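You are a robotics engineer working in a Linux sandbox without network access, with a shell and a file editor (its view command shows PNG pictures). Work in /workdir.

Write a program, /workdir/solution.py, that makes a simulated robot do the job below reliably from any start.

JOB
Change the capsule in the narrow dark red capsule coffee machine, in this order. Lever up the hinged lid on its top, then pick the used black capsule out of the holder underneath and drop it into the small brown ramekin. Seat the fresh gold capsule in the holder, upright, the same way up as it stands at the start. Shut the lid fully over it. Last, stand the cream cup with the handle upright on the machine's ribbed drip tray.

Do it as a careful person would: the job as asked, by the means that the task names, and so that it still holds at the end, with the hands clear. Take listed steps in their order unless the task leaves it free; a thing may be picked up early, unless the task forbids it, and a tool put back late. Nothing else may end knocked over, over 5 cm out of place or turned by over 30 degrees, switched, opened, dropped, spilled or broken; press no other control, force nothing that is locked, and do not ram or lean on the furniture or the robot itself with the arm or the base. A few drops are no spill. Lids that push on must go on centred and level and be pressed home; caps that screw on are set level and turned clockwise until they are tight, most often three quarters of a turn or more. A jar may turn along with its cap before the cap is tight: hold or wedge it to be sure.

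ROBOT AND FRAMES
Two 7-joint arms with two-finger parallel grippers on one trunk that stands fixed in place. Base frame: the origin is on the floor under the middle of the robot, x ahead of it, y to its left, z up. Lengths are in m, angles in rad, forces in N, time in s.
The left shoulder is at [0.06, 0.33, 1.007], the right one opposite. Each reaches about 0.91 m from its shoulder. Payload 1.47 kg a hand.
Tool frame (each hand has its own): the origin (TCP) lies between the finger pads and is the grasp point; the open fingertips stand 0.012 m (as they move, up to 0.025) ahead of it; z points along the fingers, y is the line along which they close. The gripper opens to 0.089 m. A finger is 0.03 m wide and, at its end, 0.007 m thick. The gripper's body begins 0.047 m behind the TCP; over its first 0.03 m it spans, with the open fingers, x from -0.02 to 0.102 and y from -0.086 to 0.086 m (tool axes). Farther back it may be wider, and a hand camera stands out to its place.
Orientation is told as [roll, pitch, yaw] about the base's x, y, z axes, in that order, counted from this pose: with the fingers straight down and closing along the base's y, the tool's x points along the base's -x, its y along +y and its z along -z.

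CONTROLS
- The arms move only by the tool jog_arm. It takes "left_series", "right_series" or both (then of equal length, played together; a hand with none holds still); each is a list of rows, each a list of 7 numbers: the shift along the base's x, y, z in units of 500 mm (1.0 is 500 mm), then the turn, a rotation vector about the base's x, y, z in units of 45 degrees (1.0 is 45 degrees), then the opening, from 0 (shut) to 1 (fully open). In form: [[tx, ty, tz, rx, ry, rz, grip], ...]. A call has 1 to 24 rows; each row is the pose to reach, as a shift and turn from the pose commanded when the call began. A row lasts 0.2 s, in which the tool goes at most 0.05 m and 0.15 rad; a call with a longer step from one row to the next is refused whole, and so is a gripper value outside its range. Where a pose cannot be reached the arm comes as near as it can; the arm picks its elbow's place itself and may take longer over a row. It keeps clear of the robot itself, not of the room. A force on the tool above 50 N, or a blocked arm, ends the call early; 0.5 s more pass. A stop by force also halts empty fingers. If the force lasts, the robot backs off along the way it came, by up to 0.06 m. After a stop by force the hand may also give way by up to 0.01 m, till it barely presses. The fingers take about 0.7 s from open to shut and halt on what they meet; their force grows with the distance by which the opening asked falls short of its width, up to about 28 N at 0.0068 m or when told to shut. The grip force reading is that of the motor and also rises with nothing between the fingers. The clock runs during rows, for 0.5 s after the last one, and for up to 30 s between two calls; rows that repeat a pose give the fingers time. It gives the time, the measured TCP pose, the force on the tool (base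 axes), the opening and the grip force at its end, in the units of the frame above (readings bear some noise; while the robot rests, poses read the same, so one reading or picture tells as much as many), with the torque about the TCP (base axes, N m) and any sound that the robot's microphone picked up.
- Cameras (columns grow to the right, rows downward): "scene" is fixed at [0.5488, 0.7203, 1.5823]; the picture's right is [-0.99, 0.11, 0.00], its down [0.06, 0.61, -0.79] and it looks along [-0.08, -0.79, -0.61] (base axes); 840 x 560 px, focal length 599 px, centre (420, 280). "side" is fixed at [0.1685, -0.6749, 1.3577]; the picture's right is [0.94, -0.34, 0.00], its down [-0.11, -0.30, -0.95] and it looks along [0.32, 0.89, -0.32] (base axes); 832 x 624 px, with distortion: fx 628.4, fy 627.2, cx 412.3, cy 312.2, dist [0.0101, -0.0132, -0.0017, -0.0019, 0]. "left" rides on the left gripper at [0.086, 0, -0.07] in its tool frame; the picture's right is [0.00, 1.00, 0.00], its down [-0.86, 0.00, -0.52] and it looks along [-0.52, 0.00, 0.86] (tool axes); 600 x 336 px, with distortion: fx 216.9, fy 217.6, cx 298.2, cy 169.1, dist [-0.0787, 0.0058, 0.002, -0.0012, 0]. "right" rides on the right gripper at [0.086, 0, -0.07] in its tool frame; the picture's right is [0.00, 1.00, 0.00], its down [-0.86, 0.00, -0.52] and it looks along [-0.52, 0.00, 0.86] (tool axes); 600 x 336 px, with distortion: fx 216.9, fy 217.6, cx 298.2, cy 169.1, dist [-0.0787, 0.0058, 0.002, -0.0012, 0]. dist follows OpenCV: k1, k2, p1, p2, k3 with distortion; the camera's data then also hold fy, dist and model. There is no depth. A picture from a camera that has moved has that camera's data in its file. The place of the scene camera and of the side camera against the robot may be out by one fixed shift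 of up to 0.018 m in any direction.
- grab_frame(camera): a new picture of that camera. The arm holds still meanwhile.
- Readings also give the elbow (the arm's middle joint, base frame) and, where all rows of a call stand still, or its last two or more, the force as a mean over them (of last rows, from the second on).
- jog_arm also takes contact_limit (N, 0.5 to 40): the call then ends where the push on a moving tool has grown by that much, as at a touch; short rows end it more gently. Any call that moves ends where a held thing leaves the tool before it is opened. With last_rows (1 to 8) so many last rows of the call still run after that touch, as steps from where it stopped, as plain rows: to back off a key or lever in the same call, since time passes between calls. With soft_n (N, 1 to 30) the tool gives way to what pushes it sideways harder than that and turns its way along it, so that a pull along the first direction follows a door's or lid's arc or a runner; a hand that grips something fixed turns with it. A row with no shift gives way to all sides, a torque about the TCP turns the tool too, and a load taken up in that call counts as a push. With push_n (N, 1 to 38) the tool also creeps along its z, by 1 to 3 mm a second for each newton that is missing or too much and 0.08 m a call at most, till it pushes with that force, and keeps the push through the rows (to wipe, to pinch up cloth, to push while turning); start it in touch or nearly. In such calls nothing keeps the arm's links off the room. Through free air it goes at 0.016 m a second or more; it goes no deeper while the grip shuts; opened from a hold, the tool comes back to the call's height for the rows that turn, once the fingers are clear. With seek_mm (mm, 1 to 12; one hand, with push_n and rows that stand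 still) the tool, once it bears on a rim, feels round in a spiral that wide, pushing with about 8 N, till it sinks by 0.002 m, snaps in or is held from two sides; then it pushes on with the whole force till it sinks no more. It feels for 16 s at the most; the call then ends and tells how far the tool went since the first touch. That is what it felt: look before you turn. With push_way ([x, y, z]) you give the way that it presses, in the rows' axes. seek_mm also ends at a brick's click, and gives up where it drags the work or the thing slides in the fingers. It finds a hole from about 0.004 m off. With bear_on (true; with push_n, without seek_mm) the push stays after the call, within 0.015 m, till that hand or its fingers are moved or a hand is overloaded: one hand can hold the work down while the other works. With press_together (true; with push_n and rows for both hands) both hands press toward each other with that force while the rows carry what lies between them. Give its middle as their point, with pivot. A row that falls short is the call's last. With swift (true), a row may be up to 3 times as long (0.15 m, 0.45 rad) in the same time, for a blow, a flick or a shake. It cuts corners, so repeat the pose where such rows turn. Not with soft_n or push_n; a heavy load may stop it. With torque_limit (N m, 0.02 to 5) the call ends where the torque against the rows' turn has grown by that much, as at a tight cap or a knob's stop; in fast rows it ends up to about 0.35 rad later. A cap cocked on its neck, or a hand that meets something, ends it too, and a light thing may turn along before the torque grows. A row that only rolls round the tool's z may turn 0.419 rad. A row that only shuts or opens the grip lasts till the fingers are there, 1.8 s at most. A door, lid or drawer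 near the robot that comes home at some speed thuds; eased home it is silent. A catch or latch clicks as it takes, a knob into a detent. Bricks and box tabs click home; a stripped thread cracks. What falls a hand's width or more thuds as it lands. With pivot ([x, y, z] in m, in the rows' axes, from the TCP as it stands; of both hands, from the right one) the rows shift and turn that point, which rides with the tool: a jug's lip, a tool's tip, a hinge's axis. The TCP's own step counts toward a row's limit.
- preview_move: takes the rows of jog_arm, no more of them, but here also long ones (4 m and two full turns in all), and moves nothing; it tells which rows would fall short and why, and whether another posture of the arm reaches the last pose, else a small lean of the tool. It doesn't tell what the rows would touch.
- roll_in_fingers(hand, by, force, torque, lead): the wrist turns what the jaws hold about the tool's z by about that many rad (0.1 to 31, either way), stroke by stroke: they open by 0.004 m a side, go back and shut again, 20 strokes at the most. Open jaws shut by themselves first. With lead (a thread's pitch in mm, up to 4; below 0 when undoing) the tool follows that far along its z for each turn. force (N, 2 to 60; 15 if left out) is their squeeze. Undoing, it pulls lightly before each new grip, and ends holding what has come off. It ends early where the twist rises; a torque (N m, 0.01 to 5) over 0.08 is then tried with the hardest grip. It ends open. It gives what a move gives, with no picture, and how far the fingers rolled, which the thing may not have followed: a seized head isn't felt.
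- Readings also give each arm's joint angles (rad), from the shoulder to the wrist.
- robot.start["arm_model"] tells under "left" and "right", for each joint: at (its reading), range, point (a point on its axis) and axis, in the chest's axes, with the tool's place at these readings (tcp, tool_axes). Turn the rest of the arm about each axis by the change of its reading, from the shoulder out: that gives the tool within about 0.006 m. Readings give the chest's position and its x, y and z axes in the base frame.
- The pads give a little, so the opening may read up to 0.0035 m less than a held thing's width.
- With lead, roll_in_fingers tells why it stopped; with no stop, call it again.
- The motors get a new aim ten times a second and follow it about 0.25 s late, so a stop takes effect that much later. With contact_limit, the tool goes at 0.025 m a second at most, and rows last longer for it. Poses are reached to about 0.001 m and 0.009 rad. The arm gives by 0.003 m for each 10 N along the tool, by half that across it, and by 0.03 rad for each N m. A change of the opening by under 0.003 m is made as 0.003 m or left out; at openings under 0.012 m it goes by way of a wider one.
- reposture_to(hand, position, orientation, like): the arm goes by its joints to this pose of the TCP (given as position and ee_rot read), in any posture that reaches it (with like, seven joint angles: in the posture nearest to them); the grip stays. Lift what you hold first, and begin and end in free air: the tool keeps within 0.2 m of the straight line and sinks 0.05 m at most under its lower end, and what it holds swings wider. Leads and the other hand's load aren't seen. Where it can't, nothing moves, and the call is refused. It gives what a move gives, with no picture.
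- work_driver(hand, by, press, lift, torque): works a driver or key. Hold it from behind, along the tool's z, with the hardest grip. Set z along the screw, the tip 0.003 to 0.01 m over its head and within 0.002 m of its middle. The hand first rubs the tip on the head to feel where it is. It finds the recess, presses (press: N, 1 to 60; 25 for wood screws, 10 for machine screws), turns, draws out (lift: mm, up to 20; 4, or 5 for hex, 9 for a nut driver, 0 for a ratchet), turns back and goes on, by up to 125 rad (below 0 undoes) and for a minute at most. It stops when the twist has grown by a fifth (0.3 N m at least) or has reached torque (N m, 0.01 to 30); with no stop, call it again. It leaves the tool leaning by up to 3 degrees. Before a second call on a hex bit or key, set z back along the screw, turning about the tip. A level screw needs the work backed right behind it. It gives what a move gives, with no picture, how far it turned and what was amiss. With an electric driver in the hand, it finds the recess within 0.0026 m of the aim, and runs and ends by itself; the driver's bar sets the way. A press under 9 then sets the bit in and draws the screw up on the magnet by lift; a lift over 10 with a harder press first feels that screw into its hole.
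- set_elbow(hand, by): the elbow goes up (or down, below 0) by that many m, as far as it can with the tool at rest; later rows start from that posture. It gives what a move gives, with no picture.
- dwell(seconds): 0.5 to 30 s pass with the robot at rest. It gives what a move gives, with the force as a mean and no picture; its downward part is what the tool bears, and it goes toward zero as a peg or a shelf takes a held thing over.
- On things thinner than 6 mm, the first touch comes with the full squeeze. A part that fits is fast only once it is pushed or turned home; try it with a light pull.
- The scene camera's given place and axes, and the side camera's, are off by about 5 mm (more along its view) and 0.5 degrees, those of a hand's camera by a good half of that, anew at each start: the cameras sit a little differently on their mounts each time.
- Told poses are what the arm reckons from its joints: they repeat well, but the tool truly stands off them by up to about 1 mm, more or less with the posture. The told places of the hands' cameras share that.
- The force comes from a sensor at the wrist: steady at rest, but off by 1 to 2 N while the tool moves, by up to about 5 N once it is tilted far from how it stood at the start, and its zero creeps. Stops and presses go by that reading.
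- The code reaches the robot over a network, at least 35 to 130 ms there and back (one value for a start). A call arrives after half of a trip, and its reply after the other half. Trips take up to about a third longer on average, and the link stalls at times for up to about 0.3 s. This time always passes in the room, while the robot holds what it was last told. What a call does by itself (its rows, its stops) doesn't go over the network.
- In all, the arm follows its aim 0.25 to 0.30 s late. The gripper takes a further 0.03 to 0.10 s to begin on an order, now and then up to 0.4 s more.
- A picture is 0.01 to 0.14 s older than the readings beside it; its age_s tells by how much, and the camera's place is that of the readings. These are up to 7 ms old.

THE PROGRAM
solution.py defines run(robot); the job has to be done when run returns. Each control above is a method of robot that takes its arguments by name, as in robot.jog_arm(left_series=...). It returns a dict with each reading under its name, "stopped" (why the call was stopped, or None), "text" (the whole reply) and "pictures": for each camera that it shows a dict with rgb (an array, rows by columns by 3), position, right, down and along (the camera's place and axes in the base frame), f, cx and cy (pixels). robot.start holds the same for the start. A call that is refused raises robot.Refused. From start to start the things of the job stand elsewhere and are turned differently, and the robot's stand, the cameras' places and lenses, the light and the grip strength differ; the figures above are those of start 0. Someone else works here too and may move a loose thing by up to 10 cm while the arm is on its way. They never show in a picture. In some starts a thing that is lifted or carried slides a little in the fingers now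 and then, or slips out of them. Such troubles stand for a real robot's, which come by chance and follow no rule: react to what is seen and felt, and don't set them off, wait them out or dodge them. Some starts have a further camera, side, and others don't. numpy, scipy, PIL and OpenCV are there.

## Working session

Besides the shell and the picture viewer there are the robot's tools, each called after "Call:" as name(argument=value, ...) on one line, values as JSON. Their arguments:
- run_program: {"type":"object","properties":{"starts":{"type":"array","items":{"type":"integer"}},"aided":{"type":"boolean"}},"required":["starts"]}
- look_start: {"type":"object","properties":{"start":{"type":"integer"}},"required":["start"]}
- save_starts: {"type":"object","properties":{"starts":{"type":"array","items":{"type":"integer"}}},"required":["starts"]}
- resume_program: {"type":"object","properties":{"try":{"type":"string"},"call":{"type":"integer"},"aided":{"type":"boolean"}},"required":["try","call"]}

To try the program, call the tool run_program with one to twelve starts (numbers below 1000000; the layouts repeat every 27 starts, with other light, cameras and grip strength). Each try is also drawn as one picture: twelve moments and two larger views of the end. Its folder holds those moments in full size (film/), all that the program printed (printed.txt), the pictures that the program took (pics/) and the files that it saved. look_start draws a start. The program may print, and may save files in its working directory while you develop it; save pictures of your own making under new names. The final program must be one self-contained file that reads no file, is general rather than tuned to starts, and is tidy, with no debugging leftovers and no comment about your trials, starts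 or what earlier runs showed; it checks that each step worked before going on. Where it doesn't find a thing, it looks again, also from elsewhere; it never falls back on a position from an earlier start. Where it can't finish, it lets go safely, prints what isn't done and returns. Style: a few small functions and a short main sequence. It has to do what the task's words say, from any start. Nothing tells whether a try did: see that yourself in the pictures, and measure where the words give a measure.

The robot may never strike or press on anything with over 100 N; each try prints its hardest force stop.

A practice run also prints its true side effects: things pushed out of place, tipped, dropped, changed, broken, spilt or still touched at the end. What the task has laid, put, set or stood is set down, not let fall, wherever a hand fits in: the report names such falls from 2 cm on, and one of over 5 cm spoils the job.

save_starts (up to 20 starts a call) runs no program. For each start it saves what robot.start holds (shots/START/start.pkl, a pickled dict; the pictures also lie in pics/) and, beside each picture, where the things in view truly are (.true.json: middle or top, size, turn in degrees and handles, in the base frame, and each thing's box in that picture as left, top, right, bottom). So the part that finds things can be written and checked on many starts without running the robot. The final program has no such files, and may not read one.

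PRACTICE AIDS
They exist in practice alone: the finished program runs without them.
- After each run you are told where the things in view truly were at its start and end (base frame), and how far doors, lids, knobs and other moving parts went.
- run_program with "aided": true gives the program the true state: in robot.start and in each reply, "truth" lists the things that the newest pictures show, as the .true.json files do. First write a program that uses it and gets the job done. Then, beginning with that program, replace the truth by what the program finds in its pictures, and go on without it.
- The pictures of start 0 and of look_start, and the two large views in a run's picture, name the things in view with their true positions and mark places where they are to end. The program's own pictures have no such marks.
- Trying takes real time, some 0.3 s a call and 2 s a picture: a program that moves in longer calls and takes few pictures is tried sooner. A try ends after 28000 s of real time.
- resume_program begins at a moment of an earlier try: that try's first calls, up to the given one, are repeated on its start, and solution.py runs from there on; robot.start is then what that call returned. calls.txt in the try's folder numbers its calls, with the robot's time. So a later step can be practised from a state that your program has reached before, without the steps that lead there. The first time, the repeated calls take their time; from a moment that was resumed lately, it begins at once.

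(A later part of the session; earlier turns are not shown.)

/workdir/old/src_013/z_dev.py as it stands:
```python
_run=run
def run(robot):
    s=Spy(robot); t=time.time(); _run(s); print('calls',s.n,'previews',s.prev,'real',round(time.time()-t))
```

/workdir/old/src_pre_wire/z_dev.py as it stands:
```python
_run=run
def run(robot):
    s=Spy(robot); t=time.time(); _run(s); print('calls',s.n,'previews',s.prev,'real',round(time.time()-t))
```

```bash
cd /workdir && cat src/c_view.py src/c_mod.py src/c_find.py
```

```text
# ---------------------------------------------------------------- pictures

class View:
    """A picture, as colours (log red/green, log blue/green, log green) and edges, with its camera."""

    def __init__(self, picture, mount=(0, 0, 0)):
        self.axes = np.array([picture['right'], picture['down'], picture['along']])
        self.place = picture['position'] + mount @ self.axes
        self.focus = np.array([picture['f'], picture.get('fy', picture['f'])])
        self.centre = np.array([picture['cx'], picture['cy']])
        self.lens = picture.get('dist', np.zeros(5))
        light = cv2.GaussianBlur(np.log(picture['rgb'].astype(np.float32) + 8), (0, 0), .8)
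        red, green, blue = cv2.split(light)
        self.colours, self.paleness, self.masks = np.dstack([red - green, blue - green, green]), blue - red, {}
        dx, dy = (cv2.Sobel(light, -1, *order, scale=1 / 8) for order in ((1, 0), (0, 1)))
        self.edges = np.dstack([(dx * dx).sum(2), (dx * dy).sum(2), (dy * dy).sum(2)])

    def pixels(self, points):
        seen = (points - self.place) @ self.axes.T
        depth = np.maximum(seen[..., 2], .01)
        x, y = (np.clip(seen[..., k] / depth, -2, 2) for k in (0, 1))
        k1, k2, p1, p2, _ = self.lens
        square = x * x + y * y
        scale = 1 + square * (k1 + k2 * square) + 2 * (p1 * y + p2 * x)
        pixels = np.stack([x * scale + p2 * square, y * scale + p1 * square], -1) * self.focus + self.centre
        return pixels.astype(np.float32)

    def sample(self, layer, points):
        """A layer's values at rows of points; zero outside the picture."""
        return cv2.remap(layer, self.pixels(points), None, cv2.INTER_LINEAR)

    def share(self, colour, points):
        """For each row of points, the share of them that has the colour."""
        if colour not in self.masks:
            low, high = np.float32(colour).T
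            self.masks[colour] = np.clip(np.minimum(self.colours - low, high - self.colours).min(2) / .1 + .5, 0, 1)
        return self.sample(self.masks[colour], points).mean(-1)

    def edge(self, lines):
        """For each row of strokes, how clearly edges run along them."""
        ends = self.pixels(lines)
        x, y = np.moveaxis(ends[..., 1, :] - ends[..., 0, :], -1, 0)
        xx, xy, yy = np.moveaxis(cv2.remap(self.edges, ends.mean(-2), None, cv2.INTER_LINEAR), -1, 0)
        along = np.clip((xx * x * x + 2 * xy * x * y + yy * y * y) / (x * x + y * y + 1e-9), 0, xx + yy)
        return ((xx + yy - along) ** .25 - along ** .25).mean(-1)

    def outline(self, body, place):
        """The strokes round a convex body as it shows at a place, and points just within and beyond them."""
        points = placed(body, place)[0]
        hull = cv2.convexHull(self.pixels(points), returnPoints=False).ravel()
        lines = strokes(points[np.r_[hull, hull[0]]], length=.002)
        middles = lines.mean(1)
        outward = np.cross(lines[:, 1] - lines[:, 0], middles - self.place)
        outward *= .0025 / np.linalg.norm(outward, axis=1, keepdims=True)
        return lines, middles - outward, middles + outward


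def strokes(*lines, length=.005):
    """Cuts lines, each given by its corners, into short strokes of two points."""
    pieces = []
    for line in lines:
        for a, b in zip(line, line[1:]):
            cuts = np.linspace(a, b, int(np.linalg.norm(np.subtract(b, a)) / length) + 2)
            pieces += zip(cuts, cuts[1:])
    return np.array(pieces)


def mirrored(*lines):
    return [np.multiply(line, [1, side, 1]) for line in lines for side in (1, -1)]


def ring(radius, height, count=24):
    return np.array([radius * toward(angle) + height * UP for angle in np.linspace(0, 360, count + 1)])


def turned(*profile):
    return np.concatenate([ring(radius, height)[1:] for radius, height in profile])


def placed(points, places):
    """A model's points for each of one or more places (x, y, z, yaw)."""
    places = np.atleast_2d(places)
    turns = Rotation.from_euler('z', places[:, 3:], degrees=True).as_matrix()
    moved = points.reshape(-1, 3) @ turns.transpose(0, 2, 1) + places[:, None, :3]
    return moved.reshape(len(places), *points.shape)


def best(score, guess, spans, steps, rounds=3):
    """Searches ever finer grids round a guess; returns the numbers with the highest score, and that score."""
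    for _ in range(rounds):
        counts = np.round(np.divide(spans, steps))
        grid = guess + np.array(list(product(*(np.arange(-n, n + 1) for n in counts)))) * steps
        scores = np.concatenate([score(part) for part in np.array_split(grid, len(grid) // 500 + 1)])
        guess, spans, steps = grid[scores.argmax()], np.minimum(spans, steps), np.divide(steps, 2)
    return guess, scores.max()


# The camera's place and the outline of the open fingers, in tool axes.
CAMERA = np.array([.086, 0, -.07])
FINGERS = strokes(*mirrored(
    [(-.0158, .0444, -.018), (-.0148, .0444, .008)], [(-.011, .0444, .0112), (.011, .0444, .0112)],
    [(.015, .0455, .0088), (.015, .0495, .0095)], [(.015, .051, .005), (.015, .054, -.018)]), length=.002)


def hand_view(arm):
    """A picture from a hand's camera; where the open fingers appear in it tells how it sits on its mount."""
    picture = arm.robot.grab_frame(camera=arm.side)['pictures'][arm.side]
    if arm.gap > FULL_GAP - .001:
        arm.open_pictures.append(picture['rgb'])
        view = View({**picture, 'rgb': np.mean(arm.open_pictures, 0)})
        fingers = arm.place + FINGERS @ arm.axes.T
        arm.mount, _ = best(lambda mounts: view.edge(fingers - (mounts @ view.axes)[:, None, None]),
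                            0, (.007, .007, .01), (.001, .001, .001))
    return View(picture, arm.mount)


# ---------------------------------------------------------------- what the things look like

# Bounds of colours, as a View has them.
CRIMSON = (.45, 2), (.03, 1), (2, 5)
BROWN = (.4, .85), (-1.1, -.4), (2.8, 4.75)
CREAM = (-.14, .1), (-.2, .08), (4.2, 6)
GOLD = (.12, .55), (-1.6, -.52), (2.5, 6)
BLACK = (-.25, .25), (-.3, .3), (0, 3.6)

# In the machine's frame: points within its red parts, and its edges.
RED_PARTS = np.array([*product((.06, .11, .16), (-.045, .045), (.9, .96, 1.02, 1.07)),
                      *product((-.035, 0, .03), (-.04, 0, .04), (1.035, 1.055))])
FRONT_EDGES = mirrored([(-.034, 0, 1.08), (-.034, .036, 1.08)], [(-.034, 0, 1.066), (-.034, .036, 1.066)],
                       [(-.039, .0475, 1.034), (-.039, .0475, 1.058)], [(-.042, 0, 1.0275), (-.042, .04, 1.0275)])
MACHINE_EDGES = strokes(*FRONT_EDGES, *mirrored(
    [(-.076, 0, .86), (-.076, .06, .86)], [(-.07, .063, .868), (.045, .063, .868)],
    [(-.071, 0, .88), (-.071, .055, .88)], [(.05, 0, .88), (.05, .055, .88)],
    [(.052, .06, .9), (.052, .06, 1.)]), length=.01)
HOLDER_EDGES = strokes(*FRONT_EDGES, *mirrored(
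    [(-.022, 0, 1.08), (-.022, .022, 1.08), (.022, .022, 1.08)],
    [(-.034, .0392, 1.08), (.034, .0392, 1.08), (.034, .015, 1.08)]))

# From the hinge of the shut lid: the middle line of its bar, its other edges, and points within it.
BAR_LINE = strokes([BAR - (0, .02, 0), BAR + (0, .02, 0)], length=.003)
LID_EDGES = strokes(*mirrored(*([(-.087, v, .006), (-.103, v, .006)] for v in (.0248, .0338)),
                              [(-.04, .041, -.011), (-.075, .041, -.011)], [(-.08, 0, .012), (-.08, .03, .012)]))
LID_BODY = np.array(list(product((-.045, -.06, -.075), (-.035, .035), (0,))))

# From their feet: the cup, its handle, and a capsule standing and lying with its flange toward x.
CUP_BODY = turned((.022, 0), (.036, .018), (.0445, .04), (.049, .076))
CUP_HANDLE = np.concatenate([turned((.0024, -.0038), (.0045, 0), (.0024, .0038))[::2] + (reach, 0, z) for reach, z in (
    (.045, .057), (.062, .06), (.074, .052), (.076, .043), (.065, .031), (.04, .024))])
STANDING = turned((.0185, .001), (.012, .0225), (.006, .026), (.001, .027))
LYING = Rotation.from_euler('y', -107.6, degrees=True).apply(STANDING) + (.01, 0, .018)


class Vessel:
    """Shows as an edge along its rim, with none just beyond, and as its colour within."""
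    level, distance = .24, .22

    def __init__(self, name, radius, height, colour):
        self.name, self.height, self.colour = name, height, colour
        self.rim, self.beyond = (strokes(ring(r, height, 32), length=.02) for r in (radius, radius + .01))
        self.within = np.r_[ring(.8 * radius, height, 10), ring(.45 * radius, .6 * height, 5)]

    def score(self, view, places):
        edges = view.edge(placed(self.rim, places)) - .5 * view.edge(placed(self.beyond, places))
        return edges + .2 * view.share(self.colour, placed(self.within, places)) - .1


class Capsule:
    """Shows as a spot of its colour that runs on in no direction."""
    level, distance, height = .4, .18, .014
    within = turned((.004, height), (.009, height), (.013, height))[::3]
    around = ring(.036, height)[1:]

    def __init__(self, name, colour):
        self.name, self.colour = name, colour

    def score(self, view, places):
        around = view.share(self.colour, placed(self.around, places).reshape(-1, 2, 3)).reshape(len(places), -1)
        return view.share(self.colour, placed(self.within, places)) - .7 * around.max(1) - .5 * around.mean(1)

    def fit(self, view, body, place):
        """Shifts the body from a place till its outline fits; returns the place and how well it fits."""
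        lines, within, beyond = view.outline(body, place)

        def score(shifts):
            step = view.share(self.colour, placed(within, shifts)) - view.share(self.colour, placed(beyond, shifts))
            return view.edge(placed(lines, shifts)) + step / 2

        shift, fit = best(score, 0, (.012, .012, 0, 0), (.002, .002, 1, 1))
        return place + shift, fit

    def attitude(self, view, near):
        """The capsule's foot, and the direction of its flange if it lies, else None."""
        standing, fit = self.fit(view, STANDING, np.r_[near + .002 * UP, 0])
        lying, other = max((self.fit(view, LYING, np.r_[near + .002 * UP, yaw]) for yaw in range(0, 360, 10)),
                           key=lambda result: result[1])
        return (standing[:3], None) if fit > other else (lying[:3], lying[3])


RAMEKIN = Vessel('ramekin', .039, .043, BROWN)
DISH = Vessel('dish', .069, .021, CREAM)
CUP = Vessel('cup', .048, .078, CREAM)
USED, FRESH = Capsule('used capsule', BLACK), Capsule('fresh capsule', GOLD)


def handle_direction(view, foot):
    """The direction in which a pale stub stands out from the cup."""
    cup = cv2.convexHull(view.pixels(foot + CUP_BODY))

    def score(yaw):
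        lines, within, beyond = view.outline(CUP_HANDLE, np.r_[foot, yaw])
        seen = np.array([cv2.pointPolygonTest(cup, pixel, True) < -3 for pixel in view.pixels(within).tolist()])
        paler = np.subtract(*view.sample(view.paleness, np.array([within, beyond])))
        signs = np.minimum(view.edge(lines[:, None]), .2) + 2 * paler.clip(-.08, .08) - .06
        return signs[seen].sum() / np.sqrt(seen.sum() + 5)

    return max(range(0, 360, 3), key=score)


def lid_angle(room, view):
    def score(angle):
        turn = Rotation.from_euler('y', angle, degrees=True).as_matrix()
        bar = BAR_LINE @ turn.T
        lines = HINGE + np.r_[LID_EDGES @ turn.T, bar + .0047 * UP, bar - .0047 * UP]
        place = np.r_[room.origin, room.yaw]
        return view.edge(placed(lines, place))[0] + .1 * view.share(BLACK, placed(HINGE + LID_BODY @ turn.T, place))[0]

    return max(range(LID_OPEN + 1), key=score)


def machine_from_afar(views):
    """The machine's place (x, y, 0, yaw), by its colour and then by its edges."""
    def redness(places):
        return np.mean([view.share(CRIMSON, placed(RED_PARTS, places)) for view in views], 0)

    def score(places):
        return np.mean([view.edge(placed(MACHINE_EDGES, places)) for view in views[:2]], 0) + .3 * redness(places)

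    guesses = [best(redness, (.6, 0, 0, yaw), (.3, .7, 0, 0), (.02, .02, 1, 1), 1)[0] for yaw in range(-72, 73, 24)]
    place, fit = max((best(score, guess, (.06, .06, 0, 12), (.005, .005, 1, 4), 2) for guess in guesses),
                     key=lambda result: result[1])
    if fit < .25:
        raise Stuck('the machine is not to be seen')
    return place


def fit_machine(room, view, edges):
    """Corrects the machine's place by these of its edges."""
    place, fit = best(lambda places: view.edge(placed(edges, places)), np.r_[room.origin, room.yaw],
                      (.02, .02, 0, 6), (.002, .002, 1, 1.5))
    if fit < .25:
        raise Stuck('the machine does not show where it was')
    room.origin, room.yaw = place[:3], place[3]


def shows_at(thing, view, foot, span=.004):
    """Whether a thing shows within this span of the place where it should be."""
    _, score = best(lambda places: thing.score(view, places), np.r_[foot, 0], (span, span, 0, 0), (.002, .002, 1, 1), 1)
    return score > .8 * thing.level


def locate(room, thing, views, near=None, misses=()):
    """The foot of a thing on the counter or the tray, near a place if one is given; None if it does not show."""
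    def places(grid):
        u, v = grid.T[..., None]
        return np.c_[room.at(u, v, np.where((abs(u + .01) < .06) & (abs(v) < .06), TRAY, COUNTER)), 0 * u]

    def scores(grid):
        feet = places(grid)
        allowed = (abs(grid[:, 0] + .12) < .19) & np.all([np.linalg.norm(feet[:, :3] - miss, axis=1) > .04 for miss in misses], 0)
        return np.linalg.norm([thing.score(view, feet).clip(0) for view in views], 3, axis=0) * allowed

    middle, spans = ((-.12, -.1), (.19, .58)) if near is None else (room.local(near)[:2], (.13, .13))
    spot, score = best(scores, middle, spans, (.004, .004))
    return places(spot[None])[0, :3] if score > thing.level else None


# ---------------------------------------------------------------- looking for things

def survey(room, aside=0):
    """Views the counter from both hands and the scene camera; empty hands are held high for it."""
    for arm in room.arms:
        if arm.load is None:
            withdraw(room, arm)
    for arm in room.arms:
        if arm.load is None and (aside or arm.opening < FULL_GAP):
            arm.opening = FULL_GAP
            arm.go(shifted(arm.rest, (0, aside, 0)))
    room.views = [*map(hand_view, room.arms), View(room.robot.grab_frame(camera='scene')['pictures']['scene'])]
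    return room.views


def look_pose(point, yaw, slant, distance):
    """The pose in which a hand's camera sees a point, clear of the fingers, at a slant from straight above."""
    p = pose(point, yaw, slant - 19)
    slant = np.radians(slant)
    return shifted(p, distance * (np.cos(slant) * UP - np.sin(slant) * toward(yaw)) - axes(p) @ CAMERA)


def close_views(room, thing, foot):
    """Views of a thing from close by, the steepest first."""
    for arm in room.arms_by_distance(foot):
        make_room(room, arm)
        for slant, turn in product((5, 20, 35, 50), (15, 45, 75, 105)):
            p = look_pose(foot + .75 * thing.height * UP, arm.bearing(foot) + arm.sign * turn, slant, thing.distance)
            if room.hand_clear(p, margin=.02, fingers=True) and arm.reaches([p]):
                approach(room, arm, p)
                yield hand_view(arm)


def find(room, thing, guess=None):
    """Makes sure of a thing from close by, trying the likeliest places in turn; returns that view and its foot."""
    misses = []
    for _ in range(5):
        guess = locate(room, thing, room.views, misses=misses) if guess is None else guess
        if guess is None:
            break
        foot = None
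        for view in islice(close_views(room, thing, guess), 2):
            foot = locate(room, thing, [view], guess)
            if foot is not None:
                break
        if apart(foot, guess) < .04:
            return view, foot
        misses.append(guess)
        guess = foot
    raise Stuck(f'the {thing.name} is not to be seen')


def find_cup(room, guess):
    view, foot = find(room, CUP, guess)
    room.cup, room.handle = foot, handle_direction(view, foot)


def look_round(room, aside):
    """Surveys the counter and takes a closer look at what is not where it was."""
    views = survey(room, aside)
    place = machine_from_afar(views)
    if apart(place, room.origin) > .015 or abs(place[3] - room.yaw) > 5:
        room.origin, room.yaw = place[:3], place[3]
    room.dish, cup, ramekin = (locate(room, thing, views) for thing in (DISH, CUP, RAMEKIN))
    if apart(cup, room.cup) > .03:
        find_cup(room, room.cup if cup is None else cup)
    if apart(ramekin, room.ramekin) > .03:
        _, room.ramekin = find(room, RAMEKIN, room.ramekin if ramekin is None else ramekin)


def look_at_front(room):
    """Measures the machine's place and the lid's angle from straight in front; returns that view."""
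    arm = room.arms_by_distance(room.origin)[0]
    approach(room, arm, pose(room.at(-.15, 0, 1.17), room.yaw, 35))
    view = hand_view(arm)
    fit_machine(room, view, MACHINE_EDGES)
    angle = lid_angle(room, view)
    room.lid = 0 if angle < 8 else LID_OPEN if angle > 62 else angle
    return view
```

```bash
cd /workdir && cat src/z_dev.py pl.py show.py; ls runs; cat t_k.py
```

```text
# ---- dev
import pickle,sys,time
np.set_printoptions(precision=4,suppress=True,linewidth=200)
FAULT=None
class Spy:
    def __init__(s,robot):
        s.r=robot; s.start=robot.start; s.Refused=robot.Refused; s.n=0; s.T={}; s.log=open('log.txt','w'); s.k=0; s.prev=0; s.last={}; s.pic=None; s.see(robot.start,'start')
    def see(s,r,name):
        if r.get('truth'):
            names=[t['name'] for t in r['truth']]
            for i,t in enumerate(r['truth']):
                n=t['name']
                if n=='coffee capsule':
                    old={k:np.array(s.T[k]['centre']) for k in('used','gold') if k in s.T}
                    if 'gold' not in old: n='gold'
                    elif names.count(n)==2:
                        o=[u for u in r['truth'] if u['name']==n and u is not t][0]; d=lambda x,k:np.linalg.norm(old[k]-x['centre']) if k in old else 0
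                        n='gold' if min(d(t,'gold'),d(o,'used') if 'used' in old else 9)<=min(d(o,'gold'),d(t,'used') if 'used' in old else 9) else 'used'
                    else: n='used' if 'used' not in old and np.linalg.norm(old['gold']-t['centre'])>.15 else min(old,key=lambda k:np.linalg.norm(old[k]-t['centre']))
                s.T[n]=t
    def say(s,*a): print('   ',*a,file=s.log,flush=True)
    def __getattr__(s,name):
        def call(**kw):
            f=sys._getframe(1); who=[]
            while f and f.f_code.co_name!='persevere': who.append(f.f_code.co_name); f=f.f_back
            who=[w for w in who if w not in('move','<genexpr>','<listcomp>','reaches','go','first_reached','hand_view','w','close_views','approach','make_room')]
            r=FAULT(s,name,kw,who) if FAULT else None
            if r is None: r=getattr(s.r,name)(**kw)
            s.n+=1; s.see(r,name); tag=who[0] if who else ''; who='<'.join(who[:2])
            if name=='preview_move':
                s.prev+=1; sh=[str(v)[:90] for k,v in r.items() if 'short' in k]
                if sh: print(s.n,'preview',who,sh,file=s.log,flush=True)
                return r
            h='left' if 'left_series' in kw or kw.get('camera',kw.get('hand'))=='left' else 'right'
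            now={k[-6:]:(f"{np.round(t.get('centre',t.get('top')),3).tolist()}/{t.get('tilt','')}/{t.get('yaw','')}" if 'now' not in t else f"{t['now']}") for k,t in s.T.items() if k in('used','gold','ramekin','breakfast cup','capsule holder','capsule machine lid','capsule dish')}
            tr=' '.join(k+v for k,v in now.items() if s.last.get(k)!=v).replace(', ',','); s.last=now
            if name=='grab_frame':
                cam=kw['camera']; s.k+=1; p=dict(r['pictures'][cam]); p['png']=cv2.imencode('.png',p.pop('rgb'))[1]; p['T']=dict(s.T); p['cam']=cam
                s.pic=p,f'p{s.k:02d}_{tag}_{cam}.pkl'; pickle.dump(p,open(s.pic[1],'wb'))
                print(s.n,'pic',s.k,cam,who,tr,file=s.log,flush=True); return r
            print(s.n,f"{r['t']:.1f}",name[:3],h[0],who,np.array(r[h+'_position']),'F',np.round(r[h+'_ft_force'],1),'o',round(np.linalg.norm(r[('left' if h=='right' else 'right')+'_ft_force'])),'g',r[h+'_finger_gap'],'q',np.round(r[h+'_joint angles'],1),str(r['stopped'] or '').replace('stopped in row','STOP').replace('the force on the tool changed by as much as was asked','touch').split('; the comm')[0][:150],[l[:80] for l in r['text'].split('\n') if l.startswith('heard')] or '',tr,file=s.log,flush=True)
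            return r
        return call
SPY=[]; LAST=[0]
def true(name):
    T=SPY[0].T; k={'cup':'breakfast cup','dish':'capsule dish','used capsule':'used','fresh capsule':'gold','machine':'capsule holder'}.get(name,name)
    if k not in T: return None,None
    t=T[k]
    if name=='machine': return np.array(t['top']),t['yaw']+90
    return np.r_[t['centre'][:2],t['foot_top_z'][0]]-(.0165*toward(t['yaw']) if name=='cup' else 0),t['yaw']
def err(name,p):
    t=true(name)[0]
    return None if p is None else np.round(p[:3],3) if t is None else 'err '+str(np.round((p[:2]-t[:2])*1000,1))
def spied(name,after,owner=None):
    f=getattr(owner,name) if owner else globals()[name]
    def w(*a,**k):
        r=f(*a,**k); after(r,*a,**k); return r
    w.__name__=name
    setattr(owner,name,w) if owner else globals().__setitem__(name,w)
def _hv(r,arm):
    p,f=SPY[0].pic; p['mount']=arm.mount; p['tcp']=arm.pose; p['gap']=arm.gap; pickle.dump(p,open(f,'wb'))
spied('hand_view',_hv)
spied('best',lambda r,*a,**k:LAST.__setitem__(0,round(float(r[1]),2)))
spied('locate',lambda r,room,thing,views,*a,**k:SPY[0].say('LOC',thing.name,len(views),err(thing.name,r),LAST[0]))
spied('machine_from_afar',lambda r,v:SPY[0].say('AFAR',err('machine',r),round(r[3]-(true('machine')[1] or 0),1)))
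spied('fit_machine',lambda r,room,v,e:SPY[0].say('FIT','front' if e is MACHINE_EDGES else 'holder',err('machine',room.origin),round(room.yaw-(true('machine')[1] or 0),1),LAST[0]))
spied('lid_angle',lambda r,*a:SPY[0].say('LID',r,SPY[0].T.get('capsule machine lid',{}).get('now')))
spied('handle_direction',lambda r,*a:SPY[0].say('HANDLE',r,true('cup')[1]))
spied('attitude',lambda r,c,*a:SPY[0].say('ATT',c.name,err(c.name,r[0]),r[1],{k:v for k,v in SPY[0].T.get('gold' if c is FRESH else 'used',{}).items() if k not in('name','box','size')}),Capsule)
spied('look_into_holder',lambda r,*a:SPY[0].say('HOLDER',r[1] and r[1].name))
spied('shows_at',lambda r,t,*a:SPY[0].say('SHOWS',t.name,r,LAST[0]))
spied('stands_in_holder',lambda r,*a:SPY[0].say('UPRIGHT',r,LAST[0]))
_init=Stuck.__init__
Stuck.__init__=lambda s,m:(_init(s,m),SPY[0].say('STUCK',m))[0]
_run=run
def run(robot):
    s=Spy(robot); SPY[:]=[s]; t=time.time(); _run(s); print('calls',s.n,'previews',s.prev,'real',round(time.time()-t))
import sys,os,time
src=''.join(open('/workdir/src/'+f).read() for f in os.environ.get('SRC','a_base.py b_room.py c_view.py c_mod.py').split())
exec(compile(src,'src','exec'),globals())
from data import *; from mont import *; from tr import things; from lst import truth
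np.set_printoptions(precision=2,suppress=True,linewidth=200)
CAM=np.array([[0,1,0],[-.855,0,-.519],[-.519,0,.855]])
def toolview(p): return View(dict(p,position=np.array([.086,0,-.07]),right=CAM[0],down=CAM[1],along=CAM[2]))
def mount(ps):
    V=[toolview(p) for p in ps]
    return best(lambda g:sum(v.edge(FINGERS-(g@CAM)[:,None,None]) for v in V)/len(V),np.zeros(3),[.006]*3,[.001]*3,4)
def draw(p,v,S,z=3,box=None,flip=True,col=(0,255,0),im=None):
    if im is None: im=cv2.resize((255*(p['rgb']/255)**.7).astype(np.uint8),None,fx=z,fy=z,interpolation=cv2.INTER_CUBIC)
    px=(v.pixels(S)+.5)*z-.5
    if px.ndim==3: px=px.mean(1)
    for q in px: cv2.circle(im,tuple(int(round(c)) for c in q),1,col,-1)
    return im
def crop(im,v,c,z,w,h,flip=True):
    x,y=((v.pixels(np.array(c))+.5)*z).astype(int); im=cv2.copyMakeBorder(im,2000,2000,2000,2000,0)[2000+y-h//2:2000+y+h//2,2000+x-w//2:2000+x+w//2]
    return im[::-1,::-1].copy() if flip else im.copy()
import functools
@functools.lru_cache(None)
def runmount(run,cam):
    f=run+f'/mount_{cam}.npy'
    if not os.path.exists(f): np.save(f,_runmount(run,cam))
    return np.load(f)
def _runmount(run,cam):
    s=int(run.split('start')[1]); ps=[]
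    for f in sorted(glob.glob(run+f'/p*_{cam}.pkl')):
        p=pic(f)
        if any(k in f for k in('p02','p03','machine','holder','seated','_open')): ps.append(p)
    import json
    ps.append(dict(ps[0],rgb=cv2.imread(run+f'/pics/000_{cam}.png')[:,:,::-1]))
    v=toolview(dict(ps[0],rgb=np.mean([p['rgb'] for p in ps],0)))
    return best(lambda g:v.edge(FINGERS-(g@CAM)[:,None,None]),np.zeros(3),[.006,.006,.01],[.001]*3,4)[0]
def view(p): return View(p,(p['mount'] if 'mount' in p else runmount(os.path.dirname(p['file']),p['cam'])) if p['cam'] in('left','right') else np.zeros(3))
def place(S,m):
    m=np.atleast_2d(m); c,s=np.cos(np.radians(m[:,2])),np.sin(np.radians(m[:,2])); sh=(-1,)+(1,)*(S.ndim-1); c=c.reshape(sh); s=s.reshape(sh)
    return np.stack([m[:,0].reshape(sh)+c*S[...,0]-s*S[...,1],m[:,1].reshape(sh)+s*S[...,0]+c*S[...,1],S[...,2]+0*c],-1)
def orthoavg(P,o,ex,ey,w,h,res):
    X,Y=np.meshgrid(np.arange(int(w/res))*res,np.arange(int(h/res))*res)
    G=np.array(o)+X[...,None]*np.array(ex)+Y[...,None]*np.array(ey); A=[]
    for p in P:
        v=view(p); A.append(cv2.remap(p['rgb'],v.pixels(place(G,things(p['T'])['machine'])[0]),None,cv2.INTER_CUBIC))
    return (255*(np.mean(A,0)/255)**.6).astype(np.uint8)

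def fakeroom(m):
    r=Room.__new__(Room); r.origin=np.r_[m[:2],0]; r.yaw=m[2]; r.ramekin=r.cup=None; return r
LAST=[0]; _best=best
def best(*a,**k):
    r=_best(*a,**k); LAST[0]=r[1]; return r
import sys,glob,cv2,numpy as np
from data import pic; from mont import mont
ims=[]
for a in sys.argv[3:]:
    r,ks=a.split(':')
    for k in ks.split(','):
        p=pic(glob.glob(f'runs/{r}/p{int(k):02d}_*.pkl')[0]); im=(255*(p['rgb']/255)**.8).astype(np.uint8)
        im=im[::-1,::-1].copy() if p['cam']!='scene' else cv2.resize(im,(600,336)); cv2.putText(im,f'{r}:{k}',(5,15),0,.5,(0,255,0)); ims.append(im)
mont(ims,int(sys.argv[2]),sys.argv[1])
003_start1
004_start1
005_start1
006_start1
007_start1
008_start1
009_start0
010_start0
011_start0
011_start16
012_start12
012_start16
012_start23
012_start5
012_start7
012_start8
013_start13
013_start15
013_start16
013_start19
013_start22
013_start25
013_start3
013_start4
013_start7
014_start1
014_start10
014_start11
014_start14
014_start16
014_start17
014_start18
014_start2
014_start20
014_start21
014_start6
014_start9
015_start0
015_start16
015_start7
016_start0
016_start12
016_start16
016_start23
016_start5
016_start8
from pl import *
print('lid',[(lid_angle(r,v),o['lid']) for p in pics('look_at_front_*')+pics('machine_*','013*') for v,o in [(view(p),things(p['T']))] for r in [fakeroom(o['machine'])] if not fit_machine(r,v,MACHINE_EDGES)])
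def st(name,P,thing,key,span,cond=lambda p,o:True):
    A=[];B=[]
    for p in P:
        v=view(p); o=things(p['T'])
        if key not in o or not cond(p,o): continue
        f=o[key].copy(); f[2]=COUNTER; A.append(clearness(thing,v,f,span)); B.append([max(clearness(thing,v,f+d*toward(a),span) for a in range(0,360,45)) for d in(.015,.03,.05)])
    print(name,len(A),'true',np.percentile(A,[0,10,50]),'moved15/30/50',np.max(B,0),np.median(B,0))
st('goldhover',pics('check_unmoved_*')+[p for p in pics('gold_[lr]*','013*') if p['position'][2]<.97],FRESH,'gold',.002)
st('cuphover',[p for p in pics('cup_*') if p['position'][2]<=1.03],CUP,'cup',.004)
st('ramlow',pics('drop_in_ramekin_*'),RAMEKIN,'ramekin',.006)
for p in pics('find_*'):
    o=things(p['T']); v=view(p)
    if np.linalg.norm((v.place-o['ramekin'])[:2])<.1: print(round(clearness(USED,v,o['ramekin']*[1,1,0]+COUNTER*UP,.02),2),round(apart(o.get('used'),o['ramekin']),3),end='; ')
print()
def upright(room,view):
    lines,within,beyond=view.outline(STANDING,np.r_[room.at(0,0,HOLDER_FLOOR),0]); k=lines[:,:,2].min(1)>HOLDER_FLOOR+.008
    return best(lambda s:view.share(GOLD,placed(within[k],s))-view.share(GOLD,placed(beyond[k],s)),0,(.004,.004,0,0),(.001,.001,1,1),1)
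for p in pics('seated_*','013*')+pics('look_into_holder_*'):
    o=things(p['T']); v=view(p); r=fakeroom(o['machine']); fit_machine(r,v,HOLDER_EDGES)
    if o['gold'][2]>1:
        s,a=upright(r,v); r.origin=r.origin+.008*UP; print((s[:2]*1000).tolist(),round(a,2),round(upright(r,v)[1],2),end='; ')
```

```bash
cd /workdir && ls runs/016_start23 | head -80; grep -n "ATT\|STUCK" runs/016_start*/log.txt | head -60
```

```text
calls.txt
film
film.png
log.txt
p01_survey_left.pkl
p02_survey_right.pkl
p03_survey_scene.pkl
p04_find_right.pkl
p05_find_right.pkl
p06_look_at_front_left.pkl
p07_look_at_front_left.pkl
p08_survey_left.pkl
p09_survey_right.pkl
p10_survey_scene.pkl
p11_find_right.pkl
p12_look_into_holder_left.pkl
p13_survey_left.pkl
p14_survey_right.pkl
p15_survey_scene.pkl
p16_look_into_holder_left.pkl
p17_find_right.pkl
p18_find_right.pkl
p19_pick_up_right.pkl
p20_survey_left.pkl
p21_survey_right.pkl
p22_survey_scene.pkl
p23_look_into_holder_left.pkl
p24_find_right.pkl
p25_find_right.pkl
p26_pick_up_right.pkl
p27_survey_left.pkl
p28_survey_right.pkl
p29_survey_scene.pkl
p30_look_into_holder_left.pkl
p31_find_right.pkl
p32_find_right.pkl
p33_pick_up_right.pkl
p34_drop_in_ramekin_right.pkl
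p35_drop_in_ramekin_right.pkl
p36_find_right.pkl
p37_survey_left.pkl
p38_survey_right.pkl
p39_survey_scene.pkl
p40_look_into_holder_left.pkl
p41_find_left.pkl
p42_pick_up_left.pkl
p43_lower_into_holder_left.pkl
p44_look_into_holder_left.pkl
p45_survey_left.pkl
p46_survey_right.pkl
p47_survey_scene.pkl
p48_look_at_front_left.pkl
p49_look_at_front_left.pkl
p50_survey_left.pkl
p51_survey_right.pkl
p52_survey_scene.pkl
p53_look_at_front_left.pkl
p54_find_right.pkl
p55_find_right.pkl
p56_carry_cup_right.pkl
p57_look_at_front_left.pkl
pics
printed.txt
solution.py
runs/016_start0/log.txt:97:    ATT fresh capsule err [0.5 1.5] None {'centre': [0.51, 0.285, 0.877], 'yaw': 180.0, 'tilt': 0, 'foot_top_z': [0.864, 0.891]}
runs/016_start12/log.txt:101:    ATT fresh capsule err [1.8 1. ] None {'centre': [0.51, 0.185, 0.877], 'yaw': 180.0, 'tilt': 0, 'foot_top_z': [0.864, 0.891]}
runs/016_start16/log.txt:71:    STUCK the right arm was stopped on its way (stopped in row 5 (right hand): the held thing left the tool; the commanded pose is now the measured one)
runs/016_start16/log.txt:92:    STUCK the right arm was stopped on its way (stopped in row 10 (right hand): the held thing left the tool; the commanded pose is now the measured one)
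runs/016_start16/log.txt:119:    ATT used capsule err [1.7 2.1] 20.0 {'centre': [0.5, -0.344, 0.872], 'yaw': 155.0, 'tilt': 109, 'foot_top_z': [0.846, 0.899]}
runs/016_start16/log.txt:158:    ATT fresh capsule err [-0.3  0.1] None {'centre': [0.598, -0.194, 0.877], 'yaw': 135.0, 'tilt': 0, 'foot_top_z': [0.864, 0.891]}
runs/016_start16/log.txt:162:    STUCK the fresh capsule has been moved
runs/016_start16/log.txt:185:    ATT fresh capsule err [ 0.2 -1. ] None {'centre': [0.649, -0.238, 0.877], 'yaw': 133.0, 'tilt': 0, 'foot_top_z': [0.864, 0.891]}
runs/016_start23/log.txt:75:    STUCK the left arm was stopped on its way (stopped in row 18 (left hand): the held thing left the tool; the commanded pose is now the measured one)
runs/016_start23/log.txt:101:    ATT used capsule err [8.4 1.6] None {'centre': [0.57, -0.078, 0.873], 'yaw': 29.0, 'tilt': 180, 'foot_top_z': [0.86, 0.887]}
runs/016_start23/log.txt:108:    STUCK the fingers have missed
runs/016_start23/log.txt:137:    ATT used capsule err [9.  2.5] None {'centre': [0.57, -0.077, 0.873], 'yaw': 29.0, 'tilt': 180, 'foot_top_z': [0.86, 0.887]}
runs/016_start23/log.txt:144:    STUCK the fingers have missed
runs/016_start23/log.txt:173:    ATT used capsule err [8.3 2.6] None {'centre': [0.57, -0.076, 0.873], 'yaw': 29.0, 'tilt': 180, 'foot_top_z': [0.86, 0.887]}
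runs/016_start23/log.txt:211:    ATT fresh capsule err [-0.6  0.3] None {'centre': [0.56, 0.235, 0.877], 'yaw': 180.0, 'tilt': 0, 'foot_top_z': [0.864, 0.891]}
runs/016_start5/log.txt:98:    ATT fresh capsule err [1.  0.2] None {'centre': [0.56, 0.235, 0.877], 'yaw': 180.0, 'tilt': 0, 'foot_top_z': [0.864, 0.891]}
runs/016_start5/log.txt:106:    STUCK the left arm was stopped on its way (stopped in row 6 (left hand): the held thing left the tool; the commanded pose is now the measured one)
runs/016_start5/log.txt:128:    ATT fresh capsule err [2.7 1.3] 10.0 {'centre': [0.614, 0.112, 0.872], 'yaw': -82.0, 'tilt': 108, 'foot_top_z': [0.851, 0.893]}
runs/016_start5/log.txt:129:    STUCK the fresh capsule is out of reach
runs/016_start5/log.txt:153:    ATT fresh capsule err [3.1 0.8] 10.0 {'centre': [0.614, 0.112, 0.872], 'yaw': -82.0, 'tilt': 108, 'foot_top_z': [0.851, 0.893]}
runs/016_start5/log.txt:154:    STUCK the fresh capsule is out of reach
runs/016_start5/log.txt:178:    ATT fresh capsule err [2.7 1.3] 10.0 {'centre': [0.614, 0.112, 0.872], 'yaw': -82.0, 'tilt': 108, 'foot_top_z': [0.851, 0.893]}
runs/016_start5/log.txt:179:    STUCK the fresh capsule is out of reach
runs/016_start5/log.txt:199:    ATT fresh capsule err [3.1 0.8] 10.0 {'centre': [0.614, 0.112, 0.872], 'yaw': -82.0, 'tilt': 108, 'foot_top_z': [0.851, 0.893]}
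runs/016_start5/log.txt:200:    STUCK the fresh capsule is out of reach
runs/016_start5/log.txt:225:    ATT fresh capsule err [3.3 0.1] 10.0 {'centre': [0.614, 0.112, 0.872], 'yaw': -82.0, 'tilt': 108, 'foot_top_z': [0.851, 0.893]}
runs/016_start5/log.txt:226:    STUCK the fresh capsule is out of reach
runs/016_start5/log.txt:250:    ATT fresh capsule err [3.1 1.3] 10.0 {'centre': [0.614, 0.112, 0.872], 'yaw': -82.0, 'tilt': 108, 'foot_top_z': [0.851, 0.893]}
runs/016_start5/log.txt:251:    STUCK the fresh capsule is out of reach
runs/016_start8/log.txt:104:    ATT fresh capsule err [0.5 0.2] None {'centre': [0.51, 0.235, 0.877], 'yaw': 180.0, 'tilt': 0, 'foot_top_z': [0.864, 0.891]}
```

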